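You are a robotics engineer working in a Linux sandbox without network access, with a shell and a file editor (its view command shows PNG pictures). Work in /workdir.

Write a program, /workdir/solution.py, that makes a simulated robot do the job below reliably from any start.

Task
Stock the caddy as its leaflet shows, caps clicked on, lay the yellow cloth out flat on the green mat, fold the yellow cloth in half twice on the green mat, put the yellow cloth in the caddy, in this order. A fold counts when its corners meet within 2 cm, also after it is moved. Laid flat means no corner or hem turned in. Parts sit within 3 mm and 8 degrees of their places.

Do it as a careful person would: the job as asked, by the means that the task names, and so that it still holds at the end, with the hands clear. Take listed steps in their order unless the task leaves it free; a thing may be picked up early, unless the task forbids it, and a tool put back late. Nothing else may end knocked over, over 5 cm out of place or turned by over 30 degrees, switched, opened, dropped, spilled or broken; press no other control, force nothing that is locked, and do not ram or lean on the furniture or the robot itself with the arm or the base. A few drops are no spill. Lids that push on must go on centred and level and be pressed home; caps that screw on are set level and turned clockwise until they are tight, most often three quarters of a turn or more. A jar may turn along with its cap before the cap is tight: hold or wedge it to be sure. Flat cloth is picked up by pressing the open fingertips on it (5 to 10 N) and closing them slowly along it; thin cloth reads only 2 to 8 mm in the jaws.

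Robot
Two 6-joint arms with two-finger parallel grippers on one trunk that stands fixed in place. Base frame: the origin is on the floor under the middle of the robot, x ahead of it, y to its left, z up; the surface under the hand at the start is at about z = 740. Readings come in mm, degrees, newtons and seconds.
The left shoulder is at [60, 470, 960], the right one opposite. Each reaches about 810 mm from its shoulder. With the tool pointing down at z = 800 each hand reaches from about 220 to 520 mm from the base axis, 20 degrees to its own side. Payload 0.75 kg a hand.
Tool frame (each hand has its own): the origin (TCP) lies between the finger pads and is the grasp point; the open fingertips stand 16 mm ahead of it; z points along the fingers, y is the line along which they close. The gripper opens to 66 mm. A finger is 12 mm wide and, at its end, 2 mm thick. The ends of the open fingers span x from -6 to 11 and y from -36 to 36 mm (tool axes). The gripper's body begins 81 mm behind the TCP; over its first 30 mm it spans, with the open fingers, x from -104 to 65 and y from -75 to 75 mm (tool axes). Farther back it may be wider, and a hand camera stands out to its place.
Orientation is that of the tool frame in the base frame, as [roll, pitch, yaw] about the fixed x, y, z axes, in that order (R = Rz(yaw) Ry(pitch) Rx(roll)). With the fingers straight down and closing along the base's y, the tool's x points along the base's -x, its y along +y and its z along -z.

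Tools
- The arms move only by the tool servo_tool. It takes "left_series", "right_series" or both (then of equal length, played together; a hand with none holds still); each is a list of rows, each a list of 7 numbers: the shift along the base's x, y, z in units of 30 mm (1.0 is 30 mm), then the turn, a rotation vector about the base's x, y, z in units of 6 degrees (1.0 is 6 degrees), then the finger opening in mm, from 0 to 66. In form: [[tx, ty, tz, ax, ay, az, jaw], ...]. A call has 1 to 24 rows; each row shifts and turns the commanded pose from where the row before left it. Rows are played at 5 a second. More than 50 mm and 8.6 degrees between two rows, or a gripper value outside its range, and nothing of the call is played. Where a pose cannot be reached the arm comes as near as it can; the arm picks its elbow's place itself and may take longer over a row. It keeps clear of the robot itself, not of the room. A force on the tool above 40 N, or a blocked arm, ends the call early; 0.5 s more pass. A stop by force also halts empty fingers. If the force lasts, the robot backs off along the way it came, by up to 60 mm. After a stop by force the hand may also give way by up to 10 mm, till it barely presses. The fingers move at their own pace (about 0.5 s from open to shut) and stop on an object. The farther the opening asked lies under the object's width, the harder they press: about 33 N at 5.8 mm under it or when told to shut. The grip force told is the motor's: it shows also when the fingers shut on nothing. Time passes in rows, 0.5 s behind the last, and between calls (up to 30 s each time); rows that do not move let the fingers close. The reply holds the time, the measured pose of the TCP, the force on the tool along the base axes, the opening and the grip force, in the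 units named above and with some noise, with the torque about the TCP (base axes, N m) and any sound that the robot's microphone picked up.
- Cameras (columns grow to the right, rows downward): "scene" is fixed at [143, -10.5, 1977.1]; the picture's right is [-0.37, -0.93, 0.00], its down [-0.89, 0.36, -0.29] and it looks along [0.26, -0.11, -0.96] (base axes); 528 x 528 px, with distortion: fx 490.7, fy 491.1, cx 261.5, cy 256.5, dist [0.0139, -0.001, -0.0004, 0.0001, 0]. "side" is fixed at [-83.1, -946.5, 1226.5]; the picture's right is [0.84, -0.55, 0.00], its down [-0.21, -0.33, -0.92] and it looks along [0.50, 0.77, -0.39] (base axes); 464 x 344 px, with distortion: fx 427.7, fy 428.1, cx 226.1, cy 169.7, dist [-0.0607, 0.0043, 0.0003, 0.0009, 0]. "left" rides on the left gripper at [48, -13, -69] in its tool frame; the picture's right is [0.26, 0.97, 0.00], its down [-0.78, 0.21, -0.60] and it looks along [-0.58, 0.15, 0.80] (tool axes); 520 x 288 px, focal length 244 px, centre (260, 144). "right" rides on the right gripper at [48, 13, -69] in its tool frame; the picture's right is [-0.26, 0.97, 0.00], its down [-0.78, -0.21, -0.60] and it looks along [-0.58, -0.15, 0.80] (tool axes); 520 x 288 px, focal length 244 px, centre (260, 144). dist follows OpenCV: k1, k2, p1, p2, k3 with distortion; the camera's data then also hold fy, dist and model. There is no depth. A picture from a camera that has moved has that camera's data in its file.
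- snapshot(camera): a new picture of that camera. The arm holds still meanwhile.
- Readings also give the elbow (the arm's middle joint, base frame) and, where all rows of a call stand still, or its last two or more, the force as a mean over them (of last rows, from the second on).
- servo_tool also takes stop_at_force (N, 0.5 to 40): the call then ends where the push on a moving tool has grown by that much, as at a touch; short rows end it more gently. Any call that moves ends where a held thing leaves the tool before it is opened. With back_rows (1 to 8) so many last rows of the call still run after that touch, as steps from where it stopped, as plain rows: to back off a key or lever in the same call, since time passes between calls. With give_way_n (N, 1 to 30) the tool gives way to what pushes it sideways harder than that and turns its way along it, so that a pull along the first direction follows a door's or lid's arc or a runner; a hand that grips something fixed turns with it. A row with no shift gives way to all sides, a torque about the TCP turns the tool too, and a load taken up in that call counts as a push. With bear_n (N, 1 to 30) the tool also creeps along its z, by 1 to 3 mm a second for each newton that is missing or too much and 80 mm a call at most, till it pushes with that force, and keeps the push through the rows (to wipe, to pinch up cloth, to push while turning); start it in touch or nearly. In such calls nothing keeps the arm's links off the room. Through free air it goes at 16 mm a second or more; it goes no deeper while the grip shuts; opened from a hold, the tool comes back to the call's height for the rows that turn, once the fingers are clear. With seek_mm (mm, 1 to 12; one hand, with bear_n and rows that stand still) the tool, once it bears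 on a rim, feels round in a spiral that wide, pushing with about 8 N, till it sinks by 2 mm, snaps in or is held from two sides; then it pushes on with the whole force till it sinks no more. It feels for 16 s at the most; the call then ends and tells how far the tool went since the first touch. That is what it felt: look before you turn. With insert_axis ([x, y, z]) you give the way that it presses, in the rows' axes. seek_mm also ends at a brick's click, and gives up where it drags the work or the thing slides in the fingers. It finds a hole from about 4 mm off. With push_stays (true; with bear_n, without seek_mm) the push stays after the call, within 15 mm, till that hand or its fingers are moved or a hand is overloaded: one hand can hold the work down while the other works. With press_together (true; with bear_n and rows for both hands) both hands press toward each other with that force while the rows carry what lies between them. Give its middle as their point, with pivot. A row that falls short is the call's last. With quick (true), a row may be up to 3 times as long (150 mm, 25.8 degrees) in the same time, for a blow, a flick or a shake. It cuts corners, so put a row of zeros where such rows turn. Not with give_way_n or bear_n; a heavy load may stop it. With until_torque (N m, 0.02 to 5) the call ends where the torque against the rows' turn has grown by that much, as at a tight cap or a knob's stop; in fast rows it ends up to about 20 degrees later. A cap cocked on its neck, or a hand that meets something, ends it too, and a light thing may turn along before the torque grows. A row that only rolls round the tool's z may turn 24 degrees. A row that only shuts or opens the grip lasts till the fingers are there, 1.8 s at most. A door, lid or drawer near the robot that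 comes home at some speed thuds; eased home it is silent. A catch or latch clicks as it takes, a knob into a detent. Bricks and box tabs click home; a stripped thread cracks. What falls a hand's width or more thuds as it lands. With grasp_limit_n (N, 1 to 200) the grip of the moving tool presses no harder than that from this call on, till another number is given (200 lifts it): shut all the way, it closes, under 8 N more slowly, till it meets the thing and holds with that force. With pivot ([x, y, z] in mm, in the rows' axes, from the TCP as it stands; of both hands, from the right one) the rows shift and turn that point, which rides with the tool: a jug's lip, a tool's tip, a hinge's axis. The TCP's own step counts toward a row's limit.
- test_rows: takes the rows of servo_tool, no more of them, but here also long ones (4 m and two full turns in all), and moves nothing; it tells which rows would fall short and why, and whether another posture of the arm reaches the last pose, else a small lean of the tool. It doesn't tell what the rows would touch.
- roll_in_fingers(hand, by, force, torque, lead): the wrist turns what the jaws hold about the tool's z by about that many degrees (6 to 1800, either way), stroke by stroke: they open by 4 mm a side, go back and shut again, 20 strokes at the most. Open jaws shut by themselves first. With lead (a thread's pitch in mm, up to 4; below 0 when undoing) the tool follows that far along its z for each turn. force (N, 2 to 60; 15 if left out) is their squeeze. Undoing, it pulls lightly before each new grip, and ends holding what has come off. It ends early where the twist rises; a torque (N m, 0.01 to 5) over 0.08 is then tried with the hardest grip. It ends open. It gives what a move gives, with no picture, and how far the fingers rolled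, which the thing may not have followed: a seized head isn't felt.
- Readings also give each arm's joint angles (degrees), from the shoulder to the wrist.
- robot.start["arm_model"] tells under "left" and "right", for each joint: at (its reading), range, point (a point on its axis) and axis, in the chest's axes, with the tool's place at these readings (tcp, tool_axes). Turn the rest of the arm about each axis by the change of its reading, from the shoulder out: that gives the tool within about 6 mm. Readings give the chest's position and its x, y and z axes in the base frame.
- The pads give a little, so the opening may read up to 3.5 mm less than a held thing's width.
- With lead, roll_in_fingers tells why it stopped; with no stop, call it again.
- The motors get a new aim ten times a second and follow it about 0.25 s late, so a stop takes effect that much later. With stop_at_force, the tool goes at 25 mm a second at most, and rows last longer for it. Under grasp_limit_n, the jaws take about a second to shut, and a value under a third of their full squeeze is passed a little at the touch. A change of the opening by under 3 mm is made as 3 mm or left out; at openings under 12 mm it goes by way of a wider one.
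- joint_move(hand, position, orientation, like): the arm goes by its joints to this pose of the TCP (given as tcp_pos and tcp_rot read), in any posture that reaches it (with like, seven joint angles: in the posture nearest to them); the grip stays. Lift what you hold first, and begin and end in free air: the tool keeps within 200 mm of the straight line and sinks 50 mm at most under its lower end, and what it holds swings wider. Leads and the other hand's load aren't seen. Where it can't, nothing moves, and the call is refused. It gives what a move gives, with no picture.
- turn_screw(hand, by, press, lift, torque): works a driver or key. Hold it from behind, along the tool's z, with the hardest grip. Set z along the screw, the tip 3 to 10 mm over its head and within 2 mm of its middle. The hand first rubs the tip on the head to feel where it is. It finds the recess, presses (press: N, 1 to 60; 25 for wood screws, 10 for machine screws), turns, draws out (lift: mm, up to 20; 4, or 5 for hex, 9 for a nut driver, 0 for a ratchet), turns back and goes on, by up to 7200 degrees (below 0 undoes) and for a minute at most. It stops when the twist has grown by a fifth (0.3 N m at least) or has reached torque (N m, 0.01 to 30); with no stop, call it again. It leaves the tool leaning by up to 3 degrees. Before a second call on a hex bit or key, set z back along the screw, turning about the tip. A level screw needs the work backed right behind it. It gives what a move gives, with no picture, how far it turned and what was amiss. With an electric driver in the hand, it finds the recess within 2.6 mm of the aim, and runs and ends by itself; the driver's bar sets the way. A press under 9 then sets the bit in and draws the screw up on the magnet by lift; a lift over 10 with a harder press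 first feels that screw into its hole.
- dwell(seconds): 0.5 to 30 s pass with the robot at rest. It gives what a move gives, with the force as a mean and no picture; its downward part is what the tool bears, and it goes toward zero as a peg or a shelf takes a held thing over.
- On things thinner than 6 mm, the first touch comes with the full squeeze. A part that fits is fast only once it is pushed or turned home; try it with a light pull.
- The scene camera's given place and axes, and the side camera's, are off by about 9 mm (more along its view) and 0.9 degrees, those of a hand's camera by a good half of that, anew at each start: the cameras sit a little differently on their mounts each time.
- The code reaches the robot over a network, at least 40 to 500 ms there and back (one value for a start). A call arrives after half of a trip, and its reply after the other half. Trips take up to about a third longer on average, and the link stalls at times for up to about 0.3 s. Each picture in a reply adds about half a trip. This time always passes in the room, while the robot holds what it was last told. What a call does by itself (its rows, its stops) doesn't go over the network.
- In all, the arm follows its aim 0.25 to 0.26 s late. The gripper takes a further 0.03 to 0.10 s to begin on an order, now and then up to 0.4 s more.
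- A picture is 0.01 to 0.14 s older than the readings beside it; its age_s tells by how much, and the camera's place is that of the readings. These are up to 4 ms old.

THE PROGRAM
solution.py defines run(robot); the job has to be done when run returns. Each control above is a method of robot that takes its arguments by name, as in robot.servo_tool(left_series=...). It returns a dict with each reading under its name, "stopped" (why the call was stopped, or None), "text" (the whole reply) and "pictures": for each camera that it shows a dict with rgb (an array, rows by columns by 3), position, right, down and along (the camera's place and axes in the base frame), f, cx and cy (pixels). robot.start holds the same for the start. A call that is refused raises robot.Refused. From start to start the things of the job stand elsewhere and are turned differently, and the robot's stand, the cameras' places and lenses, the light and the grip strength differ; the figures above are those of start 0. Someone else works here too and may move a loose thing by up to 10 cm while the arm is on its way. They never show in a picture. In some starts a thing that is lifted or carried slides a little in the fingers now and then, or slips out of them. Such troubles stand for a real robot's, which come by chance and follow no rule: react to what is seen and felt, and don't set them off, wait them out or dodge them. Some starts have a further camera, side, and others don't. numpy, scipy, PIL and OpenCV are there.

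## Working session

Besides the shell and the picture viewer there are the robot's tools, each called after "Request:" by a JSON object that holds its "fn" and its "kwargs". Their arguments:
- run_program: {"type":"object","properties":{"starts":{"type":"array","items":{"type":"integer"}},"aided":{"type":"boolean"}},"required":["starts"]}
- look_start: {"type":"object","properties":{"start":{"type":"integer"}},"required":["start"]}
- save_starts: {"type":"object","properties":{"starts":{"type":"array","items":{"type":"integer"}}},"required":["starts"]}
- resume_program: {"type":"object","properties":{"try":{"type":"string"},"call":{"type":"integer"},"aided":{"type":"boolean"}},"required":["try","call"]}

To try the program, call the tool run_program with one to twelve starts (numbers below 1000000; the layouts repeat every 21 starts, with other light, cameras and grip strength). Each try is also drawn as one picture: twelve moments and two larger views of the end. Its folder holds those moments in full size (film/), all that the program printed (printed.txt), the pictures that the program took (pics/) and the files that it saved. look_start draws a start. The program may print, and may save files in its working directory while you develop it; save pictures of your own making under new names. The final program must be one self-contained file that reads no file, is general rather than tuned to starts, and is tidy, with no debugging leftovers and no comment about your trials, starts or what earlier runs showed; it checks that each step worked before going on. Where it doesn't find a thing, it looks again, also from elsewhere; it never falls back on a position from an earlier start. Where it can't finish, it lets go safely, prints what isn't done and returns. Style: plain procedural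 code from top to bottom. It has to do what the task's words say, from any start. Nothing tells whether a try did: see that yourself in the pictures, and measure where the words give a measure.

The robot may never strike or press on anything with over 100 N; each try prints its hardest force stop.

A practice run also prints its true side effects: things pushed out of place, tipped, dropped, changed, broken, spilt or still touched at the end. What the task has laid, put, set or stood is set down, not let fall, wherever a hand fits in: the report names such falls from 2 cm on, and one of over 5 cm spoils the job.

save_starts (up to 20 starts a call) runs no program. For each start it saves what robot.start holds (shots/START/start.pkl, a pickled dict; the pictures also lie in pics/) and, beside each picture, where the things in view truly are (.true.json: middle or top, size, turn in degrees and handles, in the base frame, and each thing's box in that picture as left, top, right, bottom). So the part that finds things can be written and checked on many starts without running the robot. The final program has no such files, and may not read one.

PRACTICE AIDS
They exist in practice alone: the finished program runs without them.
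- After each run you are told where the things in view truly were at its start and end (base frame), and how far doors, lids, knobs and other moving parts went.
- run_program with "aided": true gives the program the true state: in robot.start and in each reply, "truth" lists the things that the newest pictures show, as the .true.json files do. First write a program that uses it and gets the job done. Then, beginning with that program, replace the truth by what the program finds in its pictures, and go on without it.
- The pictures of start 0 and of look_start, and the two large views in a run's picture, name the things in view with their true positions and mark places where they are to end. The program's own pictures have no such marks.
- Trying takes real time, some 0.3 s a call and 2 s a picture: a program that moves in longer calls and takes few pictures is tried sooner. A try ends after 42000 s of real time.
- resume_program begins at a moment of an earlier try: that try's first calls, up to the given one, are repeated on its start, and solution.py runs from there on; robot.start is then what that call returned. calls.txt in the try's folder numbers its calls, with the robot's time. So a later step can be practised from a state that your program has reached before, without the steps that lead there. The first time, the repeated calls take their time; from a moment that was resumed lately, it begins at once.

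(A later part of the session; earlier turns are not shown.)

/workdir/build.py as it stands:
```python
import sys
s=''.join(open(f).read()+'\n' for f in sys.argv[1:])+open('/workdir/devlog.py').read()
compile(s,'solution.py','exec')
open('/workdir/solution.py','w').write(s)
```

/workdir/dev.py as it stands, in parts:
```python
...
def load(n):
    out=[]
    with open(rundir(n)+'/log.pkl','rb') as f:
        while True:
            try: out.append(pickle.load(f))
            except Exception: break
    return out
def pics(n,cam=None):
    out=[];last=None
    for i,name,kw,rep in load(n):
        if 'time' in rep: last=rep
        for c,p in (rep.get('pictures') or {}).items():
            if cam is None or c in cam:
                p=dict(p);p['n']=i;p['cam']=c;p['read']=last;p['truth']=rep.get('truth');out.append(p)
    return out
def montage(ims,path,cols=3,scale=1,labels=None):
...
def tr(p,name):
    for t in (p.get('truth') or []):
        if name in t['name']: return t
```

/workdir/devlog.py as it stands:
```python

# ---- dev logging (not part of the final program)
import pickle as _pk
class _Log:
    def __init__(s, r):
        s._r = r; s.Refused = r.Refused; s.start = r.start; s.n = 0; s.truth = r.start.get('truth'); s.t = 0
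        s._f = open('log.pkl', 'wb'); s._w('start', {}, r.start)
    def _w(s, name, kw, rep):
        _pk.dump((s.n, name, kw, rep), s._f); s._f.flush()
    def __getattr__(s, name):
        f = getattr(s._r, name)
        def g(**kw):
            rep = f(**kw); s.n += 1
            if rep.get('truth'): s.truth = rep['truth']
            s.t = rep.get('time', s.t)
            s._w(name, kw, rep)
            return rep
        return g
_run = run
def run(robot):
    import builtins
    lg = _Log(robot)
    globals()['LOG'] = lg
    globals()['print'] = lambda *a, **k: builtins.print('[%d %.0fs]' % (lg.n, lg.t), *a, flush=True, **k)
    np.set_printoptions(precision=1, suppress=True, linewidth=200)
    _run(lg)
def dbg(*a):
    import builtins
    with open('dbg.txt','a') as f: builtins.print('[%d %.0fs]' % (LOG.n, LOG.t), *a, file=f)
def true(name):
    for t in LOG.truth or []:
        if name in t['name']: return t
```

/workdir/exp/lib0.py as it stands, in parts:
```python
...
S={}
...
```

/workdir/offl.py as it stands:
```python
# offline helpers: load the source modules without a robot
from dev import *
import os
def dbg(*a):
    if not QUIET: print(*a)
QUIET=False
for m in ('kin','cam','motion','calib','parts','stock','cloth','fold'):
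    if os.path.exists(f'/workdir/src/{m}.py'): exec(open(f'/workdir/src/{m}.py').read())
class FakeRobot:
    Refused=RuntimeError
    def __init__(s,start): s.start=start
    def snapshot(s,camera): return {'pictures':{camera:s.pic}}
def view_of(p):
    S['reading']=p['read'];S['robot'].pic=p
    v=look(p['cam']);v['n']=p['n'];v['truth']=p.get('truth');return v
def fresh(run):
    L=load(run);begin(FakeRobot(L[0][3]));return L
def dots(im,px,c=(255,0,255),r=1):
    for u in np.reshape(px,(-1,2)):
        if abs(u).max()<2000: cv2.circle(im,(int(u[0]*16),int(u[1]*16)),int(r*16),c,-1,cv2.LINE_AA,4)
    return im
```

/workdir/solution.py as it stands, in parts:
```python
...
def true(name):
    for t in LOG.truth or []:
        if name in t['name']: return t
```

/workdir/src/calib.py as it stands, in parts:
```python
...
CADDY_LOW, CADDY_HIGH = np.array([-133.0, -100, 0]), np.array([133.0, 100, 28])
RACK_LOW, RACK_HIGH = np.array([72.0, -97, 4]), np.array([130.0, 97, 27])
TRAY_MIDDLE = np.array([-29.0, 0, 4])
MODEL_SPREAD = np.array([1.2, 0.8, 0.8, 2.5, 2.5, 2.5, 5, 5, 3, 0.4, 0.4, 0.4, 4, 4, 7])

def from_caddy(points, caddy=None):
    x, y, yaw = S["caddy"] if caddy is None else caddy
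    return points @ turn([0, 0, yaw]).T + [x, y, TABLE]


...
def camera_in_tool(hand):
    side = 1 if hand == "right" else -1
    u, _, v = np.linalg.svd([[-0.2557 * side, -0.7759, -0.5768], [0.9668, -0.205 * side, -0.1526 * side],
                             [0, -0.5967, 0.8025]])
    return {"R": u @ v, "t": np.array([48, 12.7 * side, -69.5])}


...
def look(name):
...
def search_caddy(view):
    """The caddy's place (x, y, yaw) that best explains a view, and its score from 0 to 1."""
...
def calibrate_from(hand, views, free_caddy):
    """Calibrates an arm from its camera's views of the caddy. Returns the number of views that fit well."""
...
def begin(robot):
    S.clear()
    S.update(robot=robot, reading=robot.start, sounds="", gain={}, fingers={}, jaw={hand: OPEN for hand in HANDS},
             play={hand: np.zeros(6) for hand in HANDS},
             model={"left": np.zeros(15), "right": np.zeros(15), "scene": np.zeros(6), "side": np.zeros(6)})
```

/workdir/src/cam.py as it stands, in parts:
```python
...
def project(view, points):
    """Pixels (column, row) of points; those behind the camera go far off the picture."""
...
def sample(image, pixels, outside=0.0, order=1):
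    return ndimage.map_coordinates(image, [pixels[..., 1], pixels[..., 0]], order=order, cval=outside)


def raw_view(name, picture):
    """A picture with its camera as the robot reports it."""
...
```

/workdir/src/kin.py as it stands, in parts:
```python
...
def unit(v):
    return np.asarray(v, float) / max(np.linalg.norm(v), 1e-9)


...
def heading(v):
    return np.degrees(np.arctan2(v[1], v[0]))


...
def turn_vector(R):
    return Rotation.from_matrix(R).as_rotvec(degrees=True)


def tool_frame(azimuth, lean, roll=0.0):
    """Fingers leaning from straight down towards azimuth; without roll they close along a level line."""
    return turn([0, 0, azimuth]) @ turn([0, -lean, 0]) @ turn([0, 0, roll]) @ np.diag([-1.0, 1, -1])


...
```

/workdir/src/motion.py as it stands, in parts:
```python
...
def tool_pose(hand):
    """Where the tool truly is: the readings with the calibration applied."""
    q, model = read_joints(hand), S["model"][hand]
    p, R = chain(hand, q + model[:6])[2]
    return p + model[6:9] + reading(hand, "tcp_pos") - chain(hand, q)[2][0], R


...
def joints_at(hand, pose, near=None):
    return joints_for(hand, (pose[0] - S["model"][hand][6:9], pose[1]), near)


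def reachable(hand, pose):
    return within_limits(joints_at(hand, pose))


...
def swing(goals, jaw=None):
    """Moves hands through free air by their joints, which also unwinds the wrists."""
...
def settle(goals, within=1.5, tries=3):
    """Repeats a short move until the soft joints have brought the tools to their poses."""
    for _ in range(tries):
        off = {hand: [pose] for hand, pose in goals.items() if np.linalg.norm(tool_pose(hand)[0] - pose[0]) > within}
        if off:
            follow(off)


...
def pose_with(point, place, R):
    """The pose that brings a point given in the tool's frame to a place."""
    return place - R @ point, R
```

View /workdir/v/a.jpg

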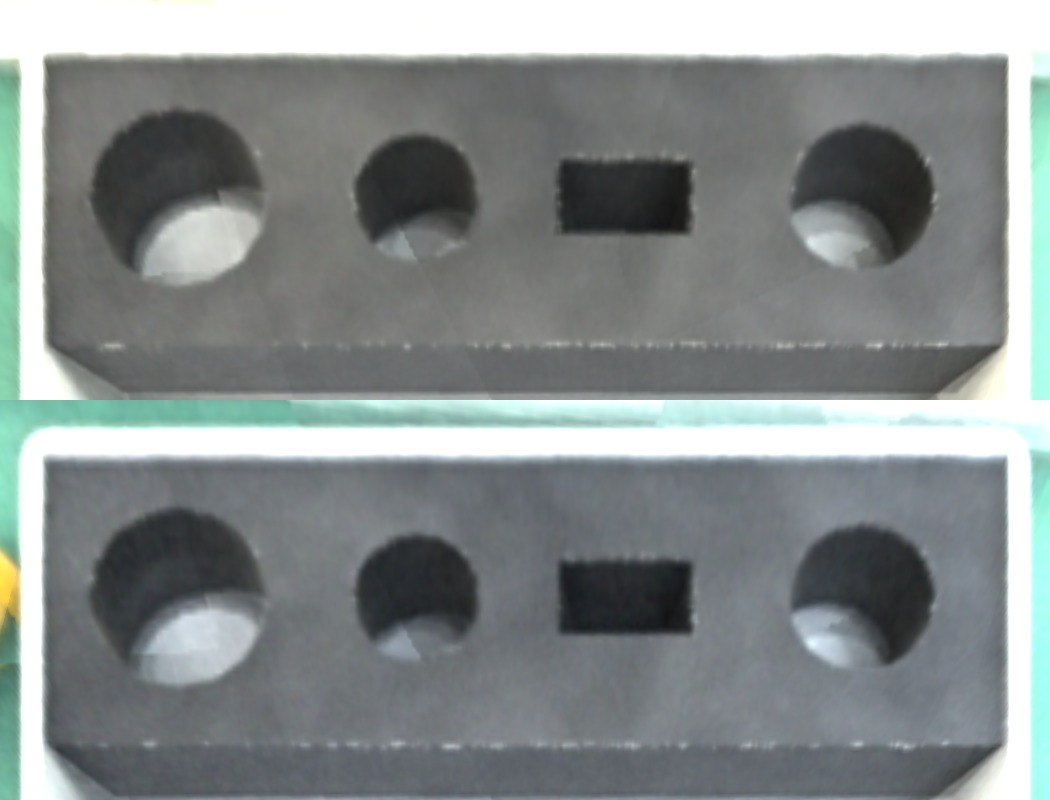

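```bash
cd /workdir && sed -i 's/np.array(\[130.0, 97, 27\])/np.array([130.0, 97, 26])/' src/calib.py
cat > t5.py <<'E'
from offl import *
import pickle
names=['blue spray','swab tube','dusting brush','air puffer','spray cap','swab lid']
best={n:[] for n in names}
for st in(1,2,3,4):
    L=fresh(f'runs/003_start{st}')
    V,VL,s=pickle.load(open(f'/tmp/cal{st}.pkl','rb'));S.update(s)
    c=np.array(tr(L[0][3],'white cleaning')['centre'])
    for n in names:
        t=tr(L[0][3],n)
        p=from_caddy(at(np.array(t['centre'])-c,0))
        if st==1: print(t)
        for v in V+(VL if st>1 else VL[2:]):
            side=unit(np.cross(p-v['t'],UP))
            U,Z=np.meshgrid(np.arange(-35,35,.25),np.arange(125,-15,-.25))
            px=project(v,p+U[...,None]*side+Z[...,None]*UP)
            ok=sample(v['free'],px[(Z<t['size'][2])&(Z>0)&(abs(U)<t['size'][0]/2+3)]).mean()
            el=np.degrees(np.arcsin(unit(v['t']-p-[0,0,50])[2]))
            if ok>.9:
                im=np.dstack([sample(v['rgb'][...,k].astype(float),px) for k in range(3)]).astype(np.uint8)
                for z in range(0,121,10): im[(125-z)*4,:12 if z%50 else 30]=(255,0,255)
                im[-12:,20::40]=(255,0,255)
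                best[n].append((np.linalg.norm(v['t']-p)/np.cos(np.radians(el)),im,int(el)))
ims=[];lab=[]
for k in range(2):
  for n in names:
    b=sorted(best[n],key=lambda b:b[0])[k];ims.append(b[1]);lab.append(b[2])
montage(ims,'v/a.jpg',6,1,lab)
E
python3 t5.py
```

```text
{'name': 'blue spray bottle', 'centre': [412.0, -444.0, 793.0], 'size': [34.0, 34.0, 106.0], 'yaw': 9.0, 'tilt': 0, 'foot_top_z': [740.0, 846.0]}
{'name': 'swab tube', 'centre': [510.0, -413.0, 781.0], 'size': [24.0, 24.0, 83.0], 'yaw': 136.0, 'tilt': 0, 'foot_top_z': [740.0, 823.0]}
{'name': 'yellow dusting brush', 'centre': [323.0, -205.0, 785.0], 'size': [27.0, 14.0, 90.0], 'yaw': -73.0, 'tilt': 0, 'foot_top_z': [740.0, 830.0]}
{'name': 'red air puffer', 'centre': [404.0, 41.0, 796.0], 'size': [42.0, 42.0, 112.0], 'yaw': -85.0, 'tilt': 0, 'foot_top_z': [740.0, 852.0]}
{'name': 'orange spray cap', 'centre': [329.0, -28.0, 752.0], 'size': [22.0, 22.0, 24.0], 'yaw': -75.0, 'tilt': 0, 'foot_top_z': [740.0, 764.0]}
{'name': 'green swab lid', 'centre': [328.0, -149.0, 748.0], 'size': [26.0, 26.0, 16.0], 'yaw': 165.0, 'tilt': 0, 'foot_top_z': [740.0, 756.0]}
```

View /workdir/v/a.jpg

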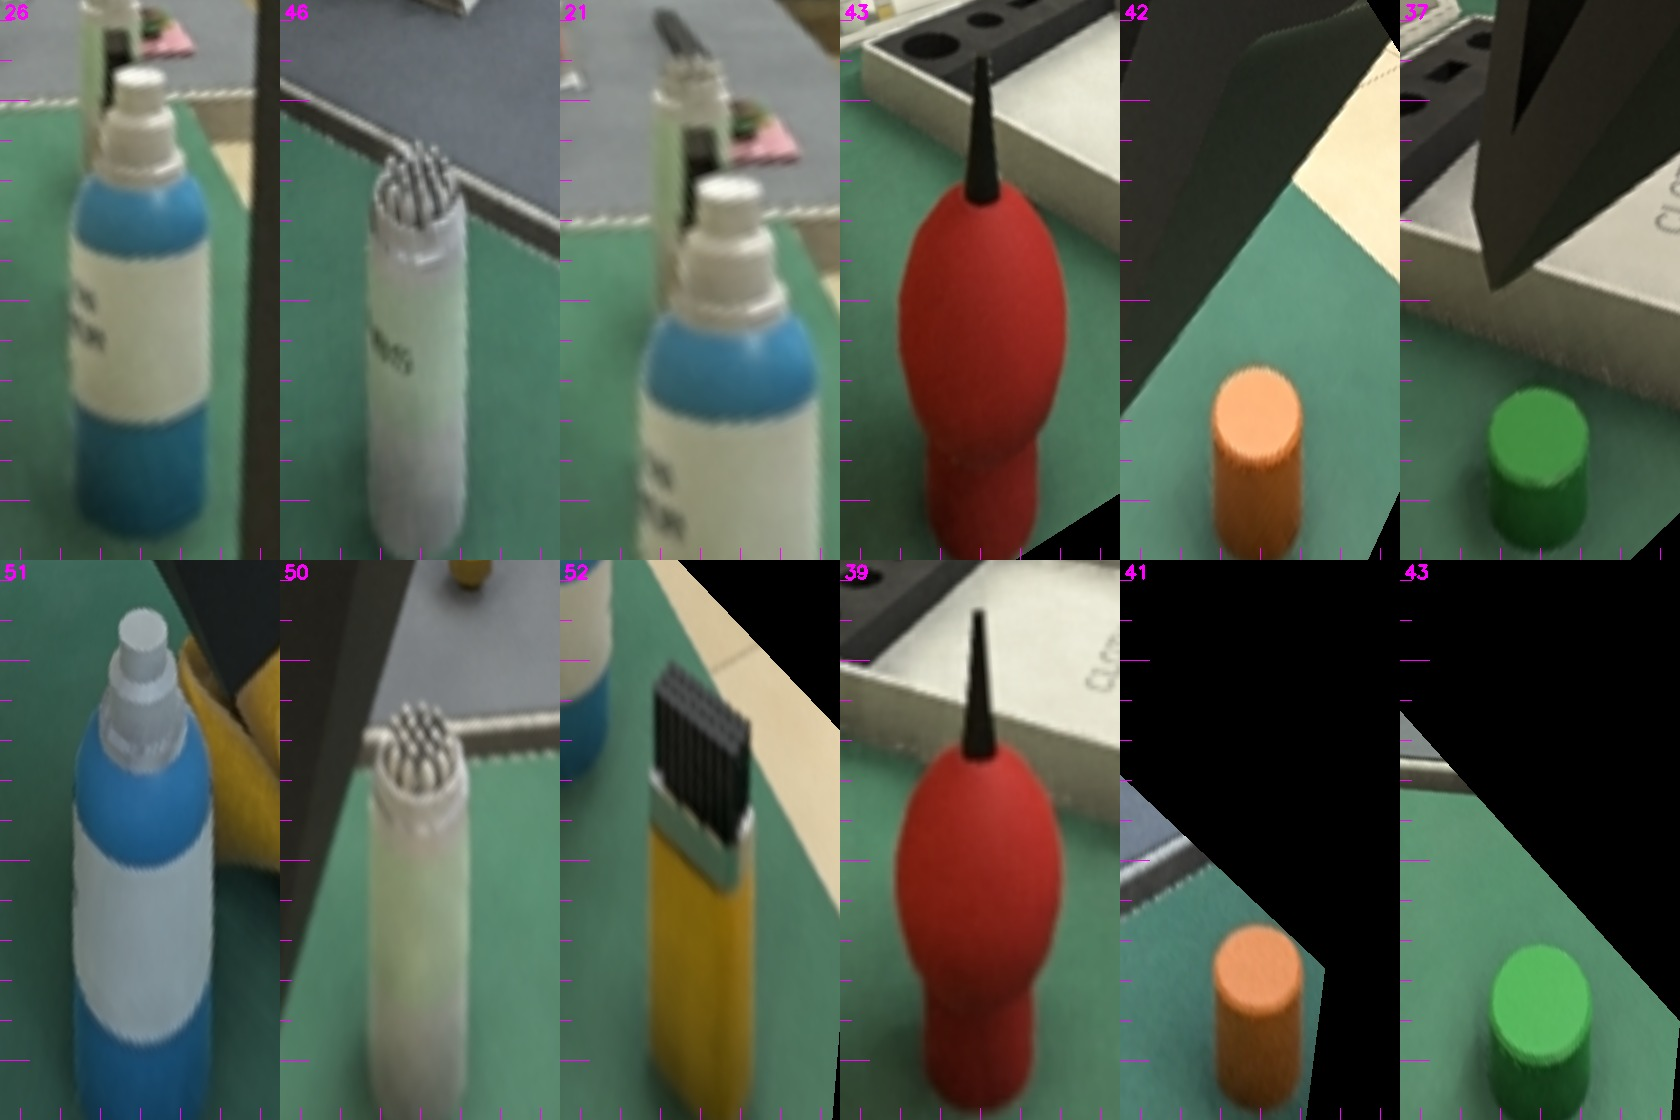

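```bash
cd /workdir && cat > src/survey.py <<'E'

# ---------------------------------------------------------------- looking round

PARKED = {"left": (np.array([330.0, 400, 1030]), tool_frame(-15, 0)),
          "right": (np.array([330.0, -470, 1030]), tool_frame(0, 0))}
# Views of the caddy: azimuth from the line from the shoulder, lean, distance, and the point looked at (caddy's x).
CALIBRATION_VIEWS = {"right": [(-20, 0, 440, 0), (-55, 0, 400, 0), (-25, 15, 300, 80), (10, 20, 320, 70),
                               (30, 0, 360, 20), (-5, -20, 380, 0)],
                     "left": [(0, 8, 450, 0), (-30, 15, 420, 0), (0, 25, 390, 20), (35, 15, 400, 20)]}


def radial(hand, point):
    return heading(point[:2] - SHOULDER[hand][:2])


def viewpoint(hand, target, azimuth, lean, distance, lowest=905.0):
    """A reachable pose from which the hand's camera has `target` between the fingers."""
    camera = camera_in_tool(hand)
    for _ in range(30):
        pose = pose_with(camera["t"] + distance * camera["R"][:, 2], target, tool_frame(azimuth, lean))
        if pose[0][2] < lowest:
            distance += 12
        elif np.linalg.norm(pose[0] - HAND_LENGTH * pose[1][:, 2] - SHOULDER[hand]) > 575:
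            lean, distance = lean + 2, distance + 4
        elif pose[0][0] < 270 or not reachable(hand, pose):
            lean -= 3
        else:
            break
    return pose


def look_from(hand, pose):
    swing({hand: pose}, OPEN)
    return look(hand)


def calibrate(hand, free_caddy):
    views = []
    for azimuth, lean, distance, x in CALIBRATION_VIEWS[hand]:
        target = from_caddy(np.array([x, 0.0, 10.0]))
        views.append(look_from(hand, viewpoint(hand, target, radial(hand, target) + azimuth, lean, distance)))
        if free_caddy and len(views) == 1:
            S["caddy"] = search_caddy(views[0])[0]
    return calibrate_from(hand, views, free_caddy)


PART_VIEWS = [((380, -430, 1020), 0, -20), ((360, -240, 1020), 20, -22), ((350, -100, 985), 50, -8)]
E
cat > exp/e3.py <<'E'
def run(robot):
    begin(robot)
    swing(PARKED, OPEN)
    for h in HANDS: dbg(h, tool_pose(h)[0]-PARKED[h][0])
    S["caddy"], score = search_caddy(look("scene"))
    dbg(S["caddy"], score)
    calibrate("right", 1)
    for p, az, lean in PART_VIEWS:
        pose=(np.array(p, float), tool_frame(az, lean))
        look_from("right", pose); dbg('err', tool_pose("right")[0]-pose[0])
    swing({"right": PARKED["right"]})
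    calibrate("left", 0)
    look("left")
    swing({"left": PARKED["left"]})
    a=look("left");b=look("left")
    dbg("diff", np.abs(a["rgb"].astype(int)-b["rgb"]).mean())
    c=np.array(true('white cleaning caddy')['centre'])
    for n in ['blue spray','swab tube','dusting brush','air puffer','spray cap','swab lid']:
        t=true(n)
        if not t: continue
        p=from_caddy(at(np.array(t['centre'])-c,t['size'][2]/2))
        pose=viewpoint("right",p,radial("right",p),15,220,885)
        look_from("right",pose);e=tool_pose("right")[0]-pose[0]
        settle({"right":pose},1.0,2)
        dbg(n,pose[0],e,tool_pose("right")[0]-pose[0])
        look("scene")
E
cat > b.sh <<'E'
#!/bin/sh
# b.sh exp/x.py : library + experiment -> solution.py
cd /workdir; L=""; for m in kin cam motion calib survey parts stock cloth fold; do [ -f src/$m.py ] && L="$L src/$m.py"; done
python3 build.py $L "$@"
E
chmod +x b.sh; ./b.sh exp/e3.py; sed -i "s/'calib','parts'/'calib','survey','parts'/" offl.py
python3 - <<'E'
from offl import *
fresh('runs/003_start1')
for c in ((500,-310,0),(500,-160,0),(550,-260,0)):
  S['caddy']=np.array(c,float)
  for hand in HANDS:
    for az,lean,d,x in CALIBRATION_VIEWS[hand]:
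        t=from_caddy(np.array([x,0,10.]));p=viewpoint(hand,t,radial(hand,t)+az,lean,d)
        print(hand,p[0].round(),np.degrees(np.arccos(-p[1][2,2])).round(),joints_at(hand,p).round(),reachable(hand,p))
for p,az,l in PART_VIEWS: print(joints_at('right',(np.array(p,float),tool_frame(az,l))).round())
E
```

```text
left [298. -71. 974.] 18.0 [-67.  38.  52.   2.  72.  -7.] True
left [449.  -3. 920.] 25.0 [-45.  44.  52. -19.  67.  51.] True
left [332. -91. 907.] 25.0 [-65.  42.  59.   3.  55.  -6.] True
left [  -8. -165.  896.] 39.0 [-107.   70.   11.   39.   92.  -79.] False
right [ 294. -256. 1034.] 0.0 [ 42.  -8. 104.   0.  84.  43.] True
right [ 378. -166. 1001.] 0.0 [44. 16. 79.  0. 84. 79.] True
right [ 394. -245.  906.] 15.0 [ 39.   9. 111. -14.  51.  55.] True
right [ 344. -378.  906.] 20.0 [ 15. -14. 139.   7.  36. -17.] True
right [ 384. -403.  969.] 0.0 [ 12.  -3. 111.   0.  72. -38.] True
right [ 411. -287. 1030.] 20.0 [ 26.  21.  69.   4. 109.  11.] True
left [ 311.   13. 1009.] 8.0 [-62.  28.  60.   1.  84.  -7.] True
left [427.  92. 958.] 15.0 [-42.  28.  71. -11.  70.  46.] True
left [312.  40. 907.] 25.0 [-61.  18. 100.   5.  38. -10.] True
left [ 168. -105.  937.] 26.0 [-87.  43.  51.  25.  77. -72.] True
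right [ 287. -161. 1034.] 0.0 [54.  5. 89.  0. 86. 38.] True
right [ 345.  -53. 1001.] 0.0 [56. 31. 56.  0. 93. 76.] True
right [ 384. -141.  906.] 15.0 [ 50.  19.  97. -13.  55.  50.] True
right [ 367. -280.  906.] 20.0 [ 29.  -3. 127.   7.  36. -17.] True
right [ 412. -285.  969.] 0.0 [ 28.   9.  95.   0.  75. -36.] True
right [ 388. -171. 1031.] 16.0 [ 41.  29.  55.   3. 112.  12.] True
left [336. -47. 982.] 16.0 [-62.  38.  49.   2.  77.  -6.] True
left [476.  33. 929.] 23.0 [-41.  43.  53. -17.  69.  49.] True
left [366. -56. 907.] 25.0 [-61.  38.  65.   3.  52.  -7.] True
left [  33. -156.  896.] 39.0 [-104.   70.   11.   39.   93.  -80.] False
right [ 341. -217. 1034.] 0.0 [42.  4. 90.  0. 86. 39.] True
right [ 420. -123. 1001.] 0.0 [44. 30. 58.  0. 92. 76.] True
right [ 441. -206.  906.] 15.0 [ 39.  19.  96. -13.  55.  50.] True
right [ 398. -340.  906.] 20.0 [ 19.  -2. 127.   7.  36. -17.] True
right [ 439. -361.  969.] 0.0 [ 16.   9.  96.   0.  75. -36.] True
right [ 449. -245. 1031.] 18.0 [ 29.  33.  49.   4. 115.  11.] True
[  6.   7.  92.   2. 102.   6.]
[ 35.  18.  76.   6. 107.  15.]
[52. 29. 63.  0. 96.  2.]
```

```bash
cd /workdir && sed -i 's/"left": \[(0, 8, 450, 0), (-30, 15, 420, 0), (0, 25, 390, 20), (35, 15, 400, 20)\]/"left": [(0, 8, 450, 0), (-30, 15, 420, 0), (-8, 28, 390, 20), (9, 12, 420, 40)]/' src/survey.py && ./b.sh exp/e3.py
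```

```text
(no output)
```

Request:
{"fn": "run_program", "kwargs": {"starts": [0,1,5,8,9,11,13,17], "aided": true}}

```text
start 0: the program ran to its end; ended at 65 s after 63 calls; force stops 0; side effects: none; picture: runs/005_start0/film.png
truly, at the start (base frame, mm): blue spray bottle middle [393.0, -454.0, 793.0], turned -93.0 degrees; swab tube middle [340.0, -459.0, 781.0], turned 42.0 degrees; yellow dusting brush middle [289.0, -250.0, 785.0], turned -97.0 degrees; red air puffer middle [359.0, -151.0, 796.0], turned -36.0 degrees; orange spray cap middle [302.0, -512.0, 752.0], turned -149.0 degrees; green swab lid middle [290.0, -336.0, 748.0], turned -67.0 degrees; yellow cloth middle [494.0, -137.0, 763.0], its own corners [[464.0, -95.0, 741.0], [408.0, -142.0, 764.0], [572.0, -219.0, 768.0], [532.0, -92.0, 741.0]], 22% lying open; green mat top [575.0, -34.0, 740.0], turned -90.0 degrees; caddy top [471.0, -310.0, 744.0], turned -90.0 degrees; white cleaning caddy middle [500.0, -310.0, 754.0], turned -90.0 degrees; brass thumb nut middle [357.0, -620.0, 750.0], turned -90.0 degrees; finned aluminium block middle [447.0, -648.0, 757.0], turned -86.0 degrees; burnt processor middle [262.0, -633.0, 755.0], turned -90.0 degrees; caddy leaflet middle [763.0, -215.0, 873.0], turned -88.0 degrees; pink chip rest middle [262.0, -633.0, 746.0], turned -90.0 degrees; brass thumb nut middle [357.0, -676.0, 750.0], turned -90.0 degrees
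truly, at the end (base frame, mm): blue spray bottle middle [393.0, -454.0, 793.0], turned -93.0 degrees; swab tube middle [340.0, -459.0, 781.0], turned 42.0 degrees; yellow dusting brush middle [289.0, -250.0, 785.0], turned -97.0 degrees; red air puffer middle [359.0, -151.0, 796.0], turned -36.0 degrees; orange spray cap middle [302.0, -512.0, 752.0], turned -149.0 degrees; green swab lid middle [290.0, -336.0, 748.0], turned -67.0 degrees; yellow cloth middle [494.0, -137.0, 763.0], its own corners [[464.0, -95.0, 741.0], [408.0, -142.0, 764.0], [572.0, -219.0, 768.0], [532.0, -92.0, 741.0]], 22% lying open; green mat top [575.0, -34.0, 740.0], turned -90.0 degrees; caddy top [471.0, -310.0, 744.0], turned -90.0 degrees; white cleaning caddy middle [500.0, -310.0, 754.0], turned -90.0 degrees; brass thumb nut middle [357.0, -620.0, 750.0], turned -90.0 degrees; burnt processor middle [262.0, -633.0, 755.0], turned -90.0 degrees; pink chip rest middle [262.0, -633.0, 746.0], turned -90.0 degrees; white data lead middle [392.0, 672.0, 743.0]; blue network lead middle [467.0, 673.0, 743.0]; brass thumb nut middle [357.0, -676.0, 750.0], turned -90.0 degrees

start 1: the program ran to its end; ended at 73 s after 63 calls; force stops 0; side effects: none; picture: runs/005_start1/film.png
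truly, at the start (base frame, mm): blue spray bottle middle [412.0, -444.0, 793.0], turned 9.0 degrees; swab tube middle [510.0, -413.0, 781.0], turned 136.0 degrees; yellow dusting brush middle [323.0, -205.0, 785.0], turned -73.0 degrees; red air puffer middle [404.0, 41.0, 796.0], turned -85.0 degrees; orange spray cap middle [329.0, -28.0, 752.0], turned -75.0 degrees; green swab lid middle [328.0, -149.0, 748.0], turned 165.0 degrees; yellow cloth middle [509.0, -32.0, 756.0], its own corners [[458.0, 3.0, 741.0], [438.0, -77.0, 749.0], [621.0, -75.0, 741.0], [522.0, 33.0, 741.0]], 27% lying open; green mat top [574.0, 16.0, 740.0], turned -90.0 degrees; caddy top [471.0, -260.0, 744.0], turned -90.0 degrees; white cleaning caddy middle [500.0, -260.0, 754.0], turned -90.0 degrees
truly, at the end (base frame, mm): blue spray bottle middle [412.0, -444.0, 793.0], turned 9.0 degrees; swab tube middle [510.0, -413.0, 781.0], turned 136.0 degrees; yellow dusting brush middle [323.0, -205.0, 785.0], turned -73.0 degrees; red air puffer middle [404.0, 41.0, 796.0], turned -85.0 degrees; orange spray cap middle [329.0, -28.0, 752.0], turned -75.0 degrees; green swab lid middle [328.0, -149.0, 748.0], turned 165.0 degrees; yellow cloth middle [509.0, -32.0, 756.0], its own corners [[458.0, 3.0, 741.0], [438.0, -77.0, 749.0], [621.0, -75.0, 741.0], [522.0, 33.0, 741.0]], 27% lying open; green mat top [574.0, 16.0, 740.0], turned -90.0 degrees; caddy top [471.0, -260.0, 744.0], turned -90.0 degrees; white cleaning caddy middle [500.0, -260.0, 754.0], turned -90.0 degrees; white data lead middle [392.0, 722.0, 743.0]

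start 5: the program ran to its end; ended at 77 s after 63 calls; force stops 0; side effects: none; picture: runs/005_start5/film.png
truly, at the start (base frame, mm): blue spray bottle middle [294.0, 38.0, 793.0], turned -24.0 degrees; swab tube middle [456.0, -414.0, 781.0], turned 94.0 degrees; yellow dusting brush middle [314.0, -206.0, 785.0], turned -88.0 degrees; red air puffer middle [491.0, -79.0, 796.0], turned 46.0 degrees; orange spray cap middle [314.0, -79.0, 752.0], turned -86.0 degrees; green swab lid middle [362.0, -398.0, 748.0], turned -97.0 degrees; yellow cloth middle [481.0, 24.0, 758.0], its own corners [[432.0, 59.0, 741.0], [399.0, -10.0, 747.0], [594.0, -38.0, 741.0], [481.0, 83.0, 748.0]], 28% lying open; green mat top [574.0, 15.0, 740.0], turned -90.0 degrees; caddy top [471.0, -260.0, 744.0], turned -90.0 degrees; white cleaning caddy middle [500.0, -260.0, 754.0], turned -90.0 degrees
truly, at the end (base frame, mm): blue spray bottle middle [294.0, 38.0, 793.0], turned -24.0 degrees; swab tube middle [456.0, -414.0, 781.0], turned 94.0 degrees; yellow dusting brush middle [314.0, -206.0, 785.0], turned -88.0 degrees; red air puffer middle [491.0, -79.0, 796.0], turned 46.0 degrees; orange spray cap middle [314.0, -79.0, 752.0], turned -86.0 degrees; green swab lid middle [362.0, -398.0, 748.0], turned -97.0 degrees; yellow cloth middle [481.0, 24.0, 758.0], its own corners [[432.0, 59.0, 741.0], [399.0, -10.0, 747.0], [594.0, -38.0, 741.0], [481.0, 83.0, 748.0]], 28% lying open; green mat top [574.0, 15.0, 740.0], turned -90.0 degrees; caddy top [471.0, -260.0, 744.0], turned -90.0 degrees; burnt processor middle [262.0, -583.0, 755.0], turned -90.0 degrees; pink chip rest middle [262.0, -583.0, 746.0], turned -90.0 degrees; brass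 thumb nut middle [357.0, -570.0, 750.0], turned -90.0 degrees; brass thumb nut middle [357.0, -626.0, 750.0], turned -90.0 degrees; finned aluminium block middle [447.0, -598.0, 757.0], turned -86.0 degrees; white cleaning caddy middle [500.0, -260.0, 754.0], turned -90.0 degrees; white data lead middle [392.0, 722.0, 743.0]

start 8: the program ran to its end; ended at 60 s after 63 calls; force stops 0; side effects: none; picture: runs/005_start8/film.png
truly, at the start (base frame, mm): blue spray bottle middle [304.0, -392.0, 793.0], turned -68.0 degrees; swab tube middle [377.0, -478.0, 781.0], turned 148.0 degrees; yellow dusting brush middle [289.0, -313.0, 785.0], turned -108.0 degrees; red air puffer middle [422.0, -72.0, 796.0], turned 39.0 degrees; orange spray cap middle [476.0, -424.0, 752.0], turned -19.0 degrees; green swab lid middle [325.0, -156.0, 748.0], turned -5.0 degrees; yellow cloth middle [438.0, 36.0, 756.0], its own corners [[408.0, 76.0, 741.0], [354.0, 34.0, 748.0], [512.0, -73.0, 741.0], [478.0, 84.0, 746.0]], 26% lying open; green mat top [574.0, 16.0, 740.0], turned -90.0 degrees; caddy top [471.0, -260.0, 744.0], turned -90.0 degrees; white cleaning caddy middle [500.0, -260.0, 754.0], turned -90.0 degrees; brass thumb nut middle [357.0, -570.0, 750.0], turned -90.0 degrees
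truly, at the end (base frame, mm): blue spray bottle middle [304.0, -392.0, 793.0], turned -68.0 degrees; swab tube middle [377.0, -478.0, 781.0], turned 148.0 degrees; yellow dusting brush middle [289.0, -313.0, 785.0], turned -108.0 degrees; red air puffer middle [422.0, -72.0, 796.0], turned 39.0 degrees; orange spray cap middle [476.0, -424.0, 752.0], turned -19.0 degrees; green swab lid middle [325.0, -156.0, 748.0], turned -5.0 degrees; yellow cloth middle [438.0, 36.0, 756.0], its own corners [[408.0, 76.0, 741.0], [354.0, 34.0, 748.0], [512.0, -73.0, 741.0], [478.0, 84.0, 746.0]], 26% lying open; green mat top [574.0, 16.0, 740.0], turned -90.0 degrees; caddy top [471.0, -260.0, 744.0], turned -90.0 degrees; white cleaning caddy middle [500.0, -260.0, 754.0], turned -90.0 degrees; white data lead middle [392.0, 722.0, 743.0]

start 9: the program ran to its end; ended at 61 s after 63 calls; force stops 0; side effects: none; picture: runs/005_start9/film.png
truly, at the start (base frame, mm): blue spray bottle middle [396.0, 22.0, 793.0], turned 56.0 degrees; swab tube middle [385.0, -441.0, 781.0], turned -100.0 degrees; yellow dusting brush middle [298.0, -294.0, 785.0], turned -74.0 degrees; red air puffer middle [264.0, 6.0, 796.0], turned 122.0 degrees; orange spray cap middle [295.0, -78.0, 752.0], turned 175.0 degrees; green swab lid middle [300.0, -350.0, 748.0], turned 98.0 degrees; yellow cloth middle [485.0, -70.0, 756.0], its own corners [[438.0, -37.0, 741.0], [412.0, -108.0, 745.0], [594.0, -115.0, 741.0], [481.0, 3.0, 743.0]], 28% lying open; green mat top [574.0, 15.0, 740.0], turned -90.0 degrees; caddy top [471.0, -260.0, 744.0], turned -90.0 degrees; white cleaning caddy middle [500.0, -260.0, 754.0], turned -90.0 degrees
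truly, at the end (base frame, mm): blue spray bottle middle [396.0, 22.0, 793.0], turned 56.0 degrees; swab tube middle [385.0, -441.0, 781.0], turned -100.0 degrees; yellow dusting brush middle [298.0, -294.0, 785.0], turned -74.0 degrees; red air puffer middle [264.0, 6.0, 796.0], turned 122.0 degrees; orange spray cap middle [295.0, -78.0, 752.0], turned 175.0 degrees; green swab lid middle [300.0, -350.0, 748.0], turned 98.0 degrees; yellow cloth middle [485.0, -70.0, 756.0], its own corners [[438.0, -37.0, 741.0], [412.0, -108.0, 745.0], [594.0, -115.0, 741.0], [481.0, 3.0, 743.0]], 28% lying open; green mat top [574.0, 15.0, 740.0], turned -90.0 degrees; caddy top [471.0, -260.0, 744.0], turned -90.0 degrees; burnt processor middle [262.0, -583.0, 755.0], turned -90.0 degrees; brass thumb nut middle [357.0, -570.0, 750.0], turned -90.0 degrees; pink chip rest middle [262.0, -583.0, 746.0], turned -90.0 degrees; white cleaning caddy middle [500.0, -260.0, 754.0], turned -90.0 degrees; brass thumb nut middle [357.0, -626.0, 750.0], turned -90.0 degrees; finned aluminium block middle [447.0, -598.0, 757.0], turned -86.0 degrees; white data lead middle [392.0, 722.0, 743.0]

start 11: the program crashed; ended at 40 s after 33 calls; force stops 0; side effects: none; picture: runs/005_start11/film.png
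truly, at the start (base frame, mm): blue spray bottle middle [450.0, 74.0, 793.0], turned 150.0 degrees; swab tube middle [314.0, -292.0, 781.0], turned -127.0 degrees; yellow dusting brush middle [338.0, -154.0, 785.0], turned -86.0 degrees; red air puffer middle [304.0, -84.0, 796.0], turned 10.0 degrees; orange spray cap middle [395.0, -321.0, 752.0], turned 42.0 degrees; green swab lid middle [393.0, -373.0, 748.0], turned -87.0 degrees; yellow cloth middle [474.0, 16.0, 760.0], its own corners [[421.0, 87.0, 741.0], [416.0, -20.0, 741.0], [573.0, -9.0, 741.0], [467.0, 85.0, 751.0]], 26% lying open; green mat top [574.0, 115.0, 740.0], turned -90.0 degrees; caddy top [471.0, -160.0, 744.0], turned -90.0 degrees; white cleaning caddy middle [500.0, -160.0, 754.0], turned -90.0 degrees
truly, at the end (base frame, mm): blue spray bottle middle [450.0, 74.0, 793.0], turned 150.0 degrees; swab tube middle [314.0, -292.0, 781.0], turned -127.0 degrees; yellow dusting brush middle [338.0, -154.0, 785.0], turned -86.0 degrees; red air puffer middle [304.0, -84.0, 796.0], turned 10.0 degrees; orange spray cap middle [395.0, -321.0, 752.0], turned 42.0 degrees; green swab lid middle [393.0, -373.0, 748.0], turned -87.0 degrees; yellow cloth middle [474.0, 16.0, 760.0], its own corners [[421.0, 87.0, 741.0], [416.0, -20.0, 741.0], [573.0, -9.0, 741.0], [467.0, 85.0, 751.0]], 26% lying open; green mat top [574.0, 115.0, 740.0], turned -90.0 degrees; caddy top [471.0, -160.0, 744.0], turned -90.0 degrees; brass thumb nut middle [357.0, -470.0, 750.0], turned -90.0 degrees; brass thumb nut middle [357.0, -526.0, 750.0], turned -90.0 degrees; burnt processor middle [262.0, -483.0, 755.0], turned -90.0 degrees; pink chip rest middle [262.0, -483.0, 746.0], turned -90.0 degrees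; finned aluminium block middle [447.0, -498.0, 757.0], turned -86.0 degrees; black clamp bar middle [257.0, -668.0, 744.0], turned -88.0 degrees
Traceback (most recent call last):
  File "solution.py", line 730, in run
    _run(lg)
    ~~~~^^^^
  File "solution.py", line 694, in run
    c=np.array(true('white cleaning caddy')['centre'])
               ~~~~~~~~~~~~~~~~~~~~~~~~~~~~^^^^^^^^^^
TypeError: 'NoneType' object is not subscriptable

start 13: the program ran to its end; ended at 61 s after 62 calls; force stops 0; side effects: none; picture: runs/005_start13/film.png
truly, at the start (base frame, mm): blue spray bottle middle [504.0, 33.0, 793.0], turned 24.0 degrees; swab tube middle [326.0, -223.0, 781.0], turned 152.0 degrees; yellow dusting brush middle [424.0, -403.0, 785.0], turned -61.0 degrees; red air puffer middle [382.0, -82.0, 796.0], turned 68.0 degrees; orange spray cap middle [317.0, -281.0, 752.0], turned 93.0 degrees; green swab lid middle [374.0, -415.0, 748.0], turned -58.0 degrees; yellow cloth middle [426.0, 8.0, 758.0], its own corners [[401.0, 60.0, 741.0], [340.0, 4.0, 748.0], [508.0, -81.0, 741.0], [476.0, 65.0, 763.0]], 27% lying open; green mat top [574.0, 15.0, 740.0], turned -90.0 degrees; caddy top [471.0, -260.0, 744.0], turned -90.0 degrees; white cleaning caddy middle [500.0, -260.0, 754.0], turned -90.0 degrees; caddy leaflet middle [753.0, -246.0, 873.0], turned -90.0 degrees; brass thumb nut middle [357.0, -570.0, 750.0], turned -90.0 degrees
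truly, at the end (base frame, mm): blue spray bottle middle [504.0, 33.0, 793.0], turned 24.0 degrees; swab tube middle [326.0, -223.0, 781.0], turned 152.0 degrees; yellow dusting brush middle [424.0, -403.0, 785.0], turned -61.0 degrees; red air puffer middle [382.0, -82.0, 796.0], turned 68.0 degrees; orange spray cap middle [317.0, -281.0, 752.0], turned 93.0 degrees; green swab lid middle [374.0, -415.0, 748.0], turned -58.0 degrees; yellow cloth middle [426.0, 8.0, 758.0], its own corners [[401.0, 60.0, 741.0], [340.0, 4.0, 748.0], [508.0, -81.0, 741.0], [476.0, 65.0, 763.0]], 27% lying open; green mat top [574.0, 15.0, 740.0], turned -90.0 degrees; caddy top [471.0, -260.0, 744.0], turned -90.0 degrees; burnt processor middle [262.0, -583.0, 755.0], turned -90.0 degrees; brass thumb nut middle [357.0, -570.0, 750.0], turned -90.0 degrees; pink chip rest middle [262.0, -583.0, 746.0], turned -90.0 degrees; brass thumb nut middle [357.0, -626.0, 750.0], turned -90.0 degrees; finned aluminium block middle [447.0, -598.0, 757.0], turned -86.0 degrees; white cleaning caddy middle [500.0, -260.0, 754.0], turned -90.0 degrees; black clamp bar middle [257.0, -768.0, 744.0], turned -88.0 degrees

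start 17: the program ran to its end; ended at 89 s after 63 calls; force stops 0; side effects: none; picture: runs/005_start17/film.png
truly, at the start (base frame, mm): blue spray bottle middle [445.0, -95.0, 793.0], turned 15.0 degrees; swab tube middle [306.0, -374.0, 781.0], turned 36.0 degrees; yellow dusting brush middle [429.0, -389.0, 785.0], turned -95.0 degrees; red air puffer middle [408.0, 40.0, 796.0], turned 34.0 degrees; orange spray cap middle [317.0, -188.0, 752.0], turned 177.0 degrees; green swab lid middle [311.0, -473.0, 748.0], turned 26.0 degrees; yellow cloth middle [541.0, -8.0, 756.0], its own corners [[520.0, 46.0, 741.0], [460.0, -7.0, 749.0], [606.0, -111.0, 741.0], [586.0, 41.0, 741.0]], 27% lying open; caddy top [471.0, -260.0, 744.0], turned -90.0 degrees; white cleaning caddy middle [500.0, -260.0, 754.0], turned -90.0 degrees; caddy leaflet middle [765.0, -225.0, 873.0], turned -93.0 degrees
truly, at the end (base frame, mm): blue spray bottle middle [445.0, -95.0, 793.0], turned 15.0 degrees; swab tube middle [306.0, -374.0, 781.0], turned 36.0 degrees; yellow dusting brush middle [429.0, -389.0, 785.0], turned -95.0 degrees; red air puffer middle [408.0, 40.0, 796.0], turned 34.0 degrees; orange spray cap middle [317.0, -188.0, 752.0], turned 177.0 degrees; green swab lid middle [311.0, -473.0, 748.0], turned 26.0 degrees; yellow cloth middle [541.0, -8.0, 756.0], its own corners [[520.0, 46.0, 741.0], [460.0, -7.0, 749.0], [606.0, -111.0, 741.0], [586.0, 41.0, 741.0]], 27% lying open; caddy top [471.0, -260.0, 744.0], turned -90.0 degrees; burnt processor middle [262.0, -583.0, 755.0], turned -90.0 degrees; brass thumb nut middle [357.0, -570.0, 750.0], turned -90.0 degrees; pink chip rest middle [262.0, -583.0, 746.0], turned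 -90.0 degrees; brass thumb nut middle [357.0, -626.0, 750.0], turned -90.0 degrees; finned aluminium block middle [447.0, -598.0, 757.0], turned -86.0 degrees; white cleaning caddy middle [500.0, -260.0, 754.0], turned -90.0 degrees; black clamp bar middle [257.0, -768.0, 744.0], turned -88.0 degrees; white data lead middle [392.0, 722.0, 743.0]
```

```bash
cd /workdir; cat runs/005_start1/dbg.txt; grep -h "calib\|STOP\|diff" runs/005_start{0,5,8,9,11,13,17}/dbg.txt | cut -c1-220
```

```text
[1 3s] left [-1.3  1.8  3.1]
[1 3s] right [-2.9 -0.6  2.9]
[2 3s] [ 497. -251.   -2.] 0.9695883
[14 17s] calib right [ 0.   0.1 -0.4  2.   2.7  0.4 -0.  -0.  -3.6  0.1  0.2  0.1  0.9 -0.9  6.9] [ 488.6 -253.3    0.5] [176 188 157 170 136 186] [180 188 157 170 136 188] [1.0, 0.98, 1.02]
[16 22s] err [ 0.8 -3.6  0.7]
[18 24s] err [-4.5  6.5  2.4]
[20 26s] err [ 1.7 -4.1 -8. ]
[29 39s] calib left [-0.9  0.3 -0.3  4.1  3.   3.4 -4.1 -0.4 -0.5  0.1  0.2 -0.7 -2.4  1.1 -3.4] [ 488.6 -253.3    0.5] [185 170 157 179] [186 171 158 180] [0.98, 0.99, 1.03]
[33 45s] diff 8.09025997150997
[37 50s] blue spray [ 278.2 -425.   891. ] [ 2.5 -0.1  3.3] [-3.1 -0.2 -3.2]
[42 54s] swab tube [ 366.1 -399.   887. ] [-1.1  0.6 -0.8] [0.5 0.  0.6]
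[47 59s] dusting brush [ 273.3 -201.7  951.4] [0.2 2.  0.1] [-1.7  1.2  1. ]
[52 64s] air puffer [309.9 -36.3 886.5] [-0.3 -5.6 -7.2] [1.9 0.9 0.2]
[57 69s] spray cap [252.1 -58.5 983.5] [1.  3.3 0.9] [-1.1  1.2 -0. ]
[62 73s] swab lid [ 272.7 -141.   974.6] [1.4 1.2 3.2] [-2.5  0.3 -0.3]
[14 15s] calib right [-0.   0.3 -0.1 -0.   1.3 -2.   0.   0.  -0.9 -0.6 -0.3  0.3 -3.3  2.2  2.7] [ 494.2 -308.1    0.2] [162 139 140  84  94 164] [162 139 142  86  94 165] [1.04, 0.98, 0.99]
[29 35s] calib left [-0.8  0.3 -0.   1.9 -1.2  2.4 -4.9  0.5 -0.7  0.3  0.7 -0.4  0.5 -2.9 -6.4] [ 494.2 -308.1    0.2] [152 128 108 117] [152 128 110 117] [1.03, 0.98, 0.99]
[33 41s] diff 6.4304042022792025
[14 17s] calib right [-0.   0.7 -0.8 -6.4 -0.9  0.3 -0.   0.  -2.6 -0.4 -0.4 -0.1  1.4  2.7 -0.3] [ 512.3 -275.5   -1.8] [135 128 135 110 106 148] [143 133 143 117 106 157] [1.05, 0.98, 0.98]
[29 39s] calib left [ -0.5   0.7  -1.   -0.6  -0.7   0.9  17.8 -10.5  -0.6  -0.    0.1  -0.4   3.   -3.2  11.2] [ 512.3 -275.5   -1.8] [166 185 160 155] [167 185 160 155] [1.03, 0.98, 0.99]
[33 45s] diff 2.530989583333333
[14 13s] calib right [-0.   0.4 -0.9  2.1  1.5  0.4  0.   0.  -2.5  0.4 -0.2  0.2 -1.1  1.   4.4] [ 495.1 -253.6    0.6] [246 204 193 166 178 257] [246 204 194 166 178 257] [0.97, 0.99, 1.04]
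[29 32s] calib left [ 0.7 -0.2 -0.5 -2.3  1.6 -2.3 -4.3  4.1 -1.3 -0.4 -0.1  0.2  3.1  0.7 -3.4] [ 495.1 -253.6    0.6] [178 165 167 135] [178 166 167 137] [1.0, 1.0, 1.0]
[33 37s] diff 3.341150284900285
[14 13s] calib right [-0.   0.3 -0.4  0.6  0.1 -1.3  0.  -0.  -1.3 -0.3  0.3  0.3 -1.5 -1.5 -4.4] [ 499.1 -257.7    0.2] [193 194 160 158 134 214] [195 194 160 158 135 214] [0.96, 0.97, 1.08]
[29 32s] calib left [-0.3  0.5 -0.6  0.3 -2.4  1.2 -8.3  1.5 -0.5  0.2  0.3 -0.  -5.6 -1.1 -1.1] [ 499.1 -257.7    0.2] [184 160 155 165] [185 160 155 165] [0.97, 0.97, 1.06]
[33 37s] diff 9.937508903133903
[14 15s] calib right [-0.   0.1 -0.  -1.1  1.6  2.1 -0.  -0.  -1.9 -0.2 -0.3 -0.3  5.7 -0.8 -2.2] [ 495.5 -163.1   -0.1] [182 162 145 119 130 167] [194 162 145 119 132 183] [0.96, 1.0, 1.05]
[29 34s] calib left [ 0.3  0.2 -0.3 -0.8  0.6  1.3 -1.7 -3.6 -0.9  0.3  0.2 -0.2  0.5 -1.1  8.5] [ 495.5 -163.1   -0.1] [166 170 172 177] [166 171 172 177] [1.0, 0.98, 1.02]
[33 40s] diff 10.948697916666667
[14 13s] calib right [ 0.   0.2 -0.4 -0.3  1.7  2.1 -0.  -0.  -3.1  0.   0.1 -0.2 -2.1 -0.3 -3.9] [ 494.9 -261.5   -0.4] [208 204 159 145 145 196] [209 204 160 145 146 196] [1.01, 0.97, 1.01]
[29 32s] calib left [-1.   0.2  0.   2.8  1.2  4.3  3.  -5.2 -1.1  0.6  0.5 -0.3 -4.7 -0.   1.5] [ 494.9 -261.5   -0.4] [170 153 156 153] [178 155 157 155] [1.02, 0.97, 1.01]
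[33 38s] diff 3.015377938034188
[14 19s] calib right [ 0.   0.3 -0.5 -1.1  1.1 -0.6  0.  -0.  -2.3 -0.5  0.2  0.8 -1.9 -5.1 -6.2] [ 497.2 -261.8   -0.3] [198 180 164 134 130 189] [211 181 165 136 132 190] [0.98, 0.99, 1.04]
[29 44s] calib left [-1.   0.3 -0.8  1.8 -1.5  1.  -3.4 -3.2 -1.5 -0.1 -0.1 -0.5  4.9 -3.1 -2. ] [ 497.2 -261.8   -0.3] [166 144 132 137] [166 145 133 137] [1.03, 0.98, 0.99]
[33 51s] diff 3.7787771545584046
```

```bash
cd /workdir && sed -i 's/2.5, 2.5, 2.5, 5, 5, 3,/2.5, 2.5, 2.5, 14, 5, 3,/' src/calib.py && python3 - <<'E'
from offl import *
for st in (0,1,5,8,9,11,13,17):
    P=[p for p in pics(f'runs/005_start{st}',['left']) if p['n'] in(32,33)]
    a,b=[cv2.cvtColor(p['rgb'],cv2.COLOR_RGB2GRAY) for p in P]
    pts=cv2.goodFeaturesToTrack(a,100,.02,5);q,ok,_=cv2.calcOpticalFlowPyrLK(a,b,pts,None)
    d=(q-pts)[ok[:,0]>0,0]
    print(st,[p['age_s'] for p in P],np.percentile(np.linalg.norm(d,axis=1),[25,50,75]),np.array(P[1]['position'])-P[0]['position'],a.mean().round(),b.mean().round(), turn_vector(raw_view('left',P[0])['R'].T@raw_view('left',P[1])['R']))
E
```

```text
0 [0.108, 0.129] [0.36 0.5  0.61] [-0.1  0.1 -0.1] 90.0 84.0 [ 0.02  0.01 -0.01]
1 [0.095, 0.107] [0.11 0.14 0.18] [0. 0. 0.] 94.0 102.0 [ 0.01  0.   -0.  ]
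5 [0.039, 0.042] [0.06 0.09 0.15] [-0.1  0.  -0.1] 80.0 82.0 [0.01 0.   0.  ]
8 [0.026, 0.04] [0.27 0.39 0.5 ] [-0.1  0.1 -0.2] 101.0 99.0 [ 0.04 -0.   -0.  ]
9 [0.04, 0.039] [0.36 0.55 0.73] [-0.4 -0.1  0. ] 73.0 83.0 [ 0.1  -0.05 -0.01]
11 [0.083, 0.08] [0.51 0.65 0.79] [-0.5  0.1  0.3] 91.0 80.0 [ 0.   -0.01  0.02]
13 [0.019, 0.03] [0.28 0.42 0.53] [-0.1 -0.1 -0.1] 99.0 98.0 [ 0.03 -0.02  0.  ]
17 [0.019, 0.025] [0.11 0.14 0.19] [-0.1  0.   0. ] 95.0 91.0 [ 0.01  0.   -0.  ]
```

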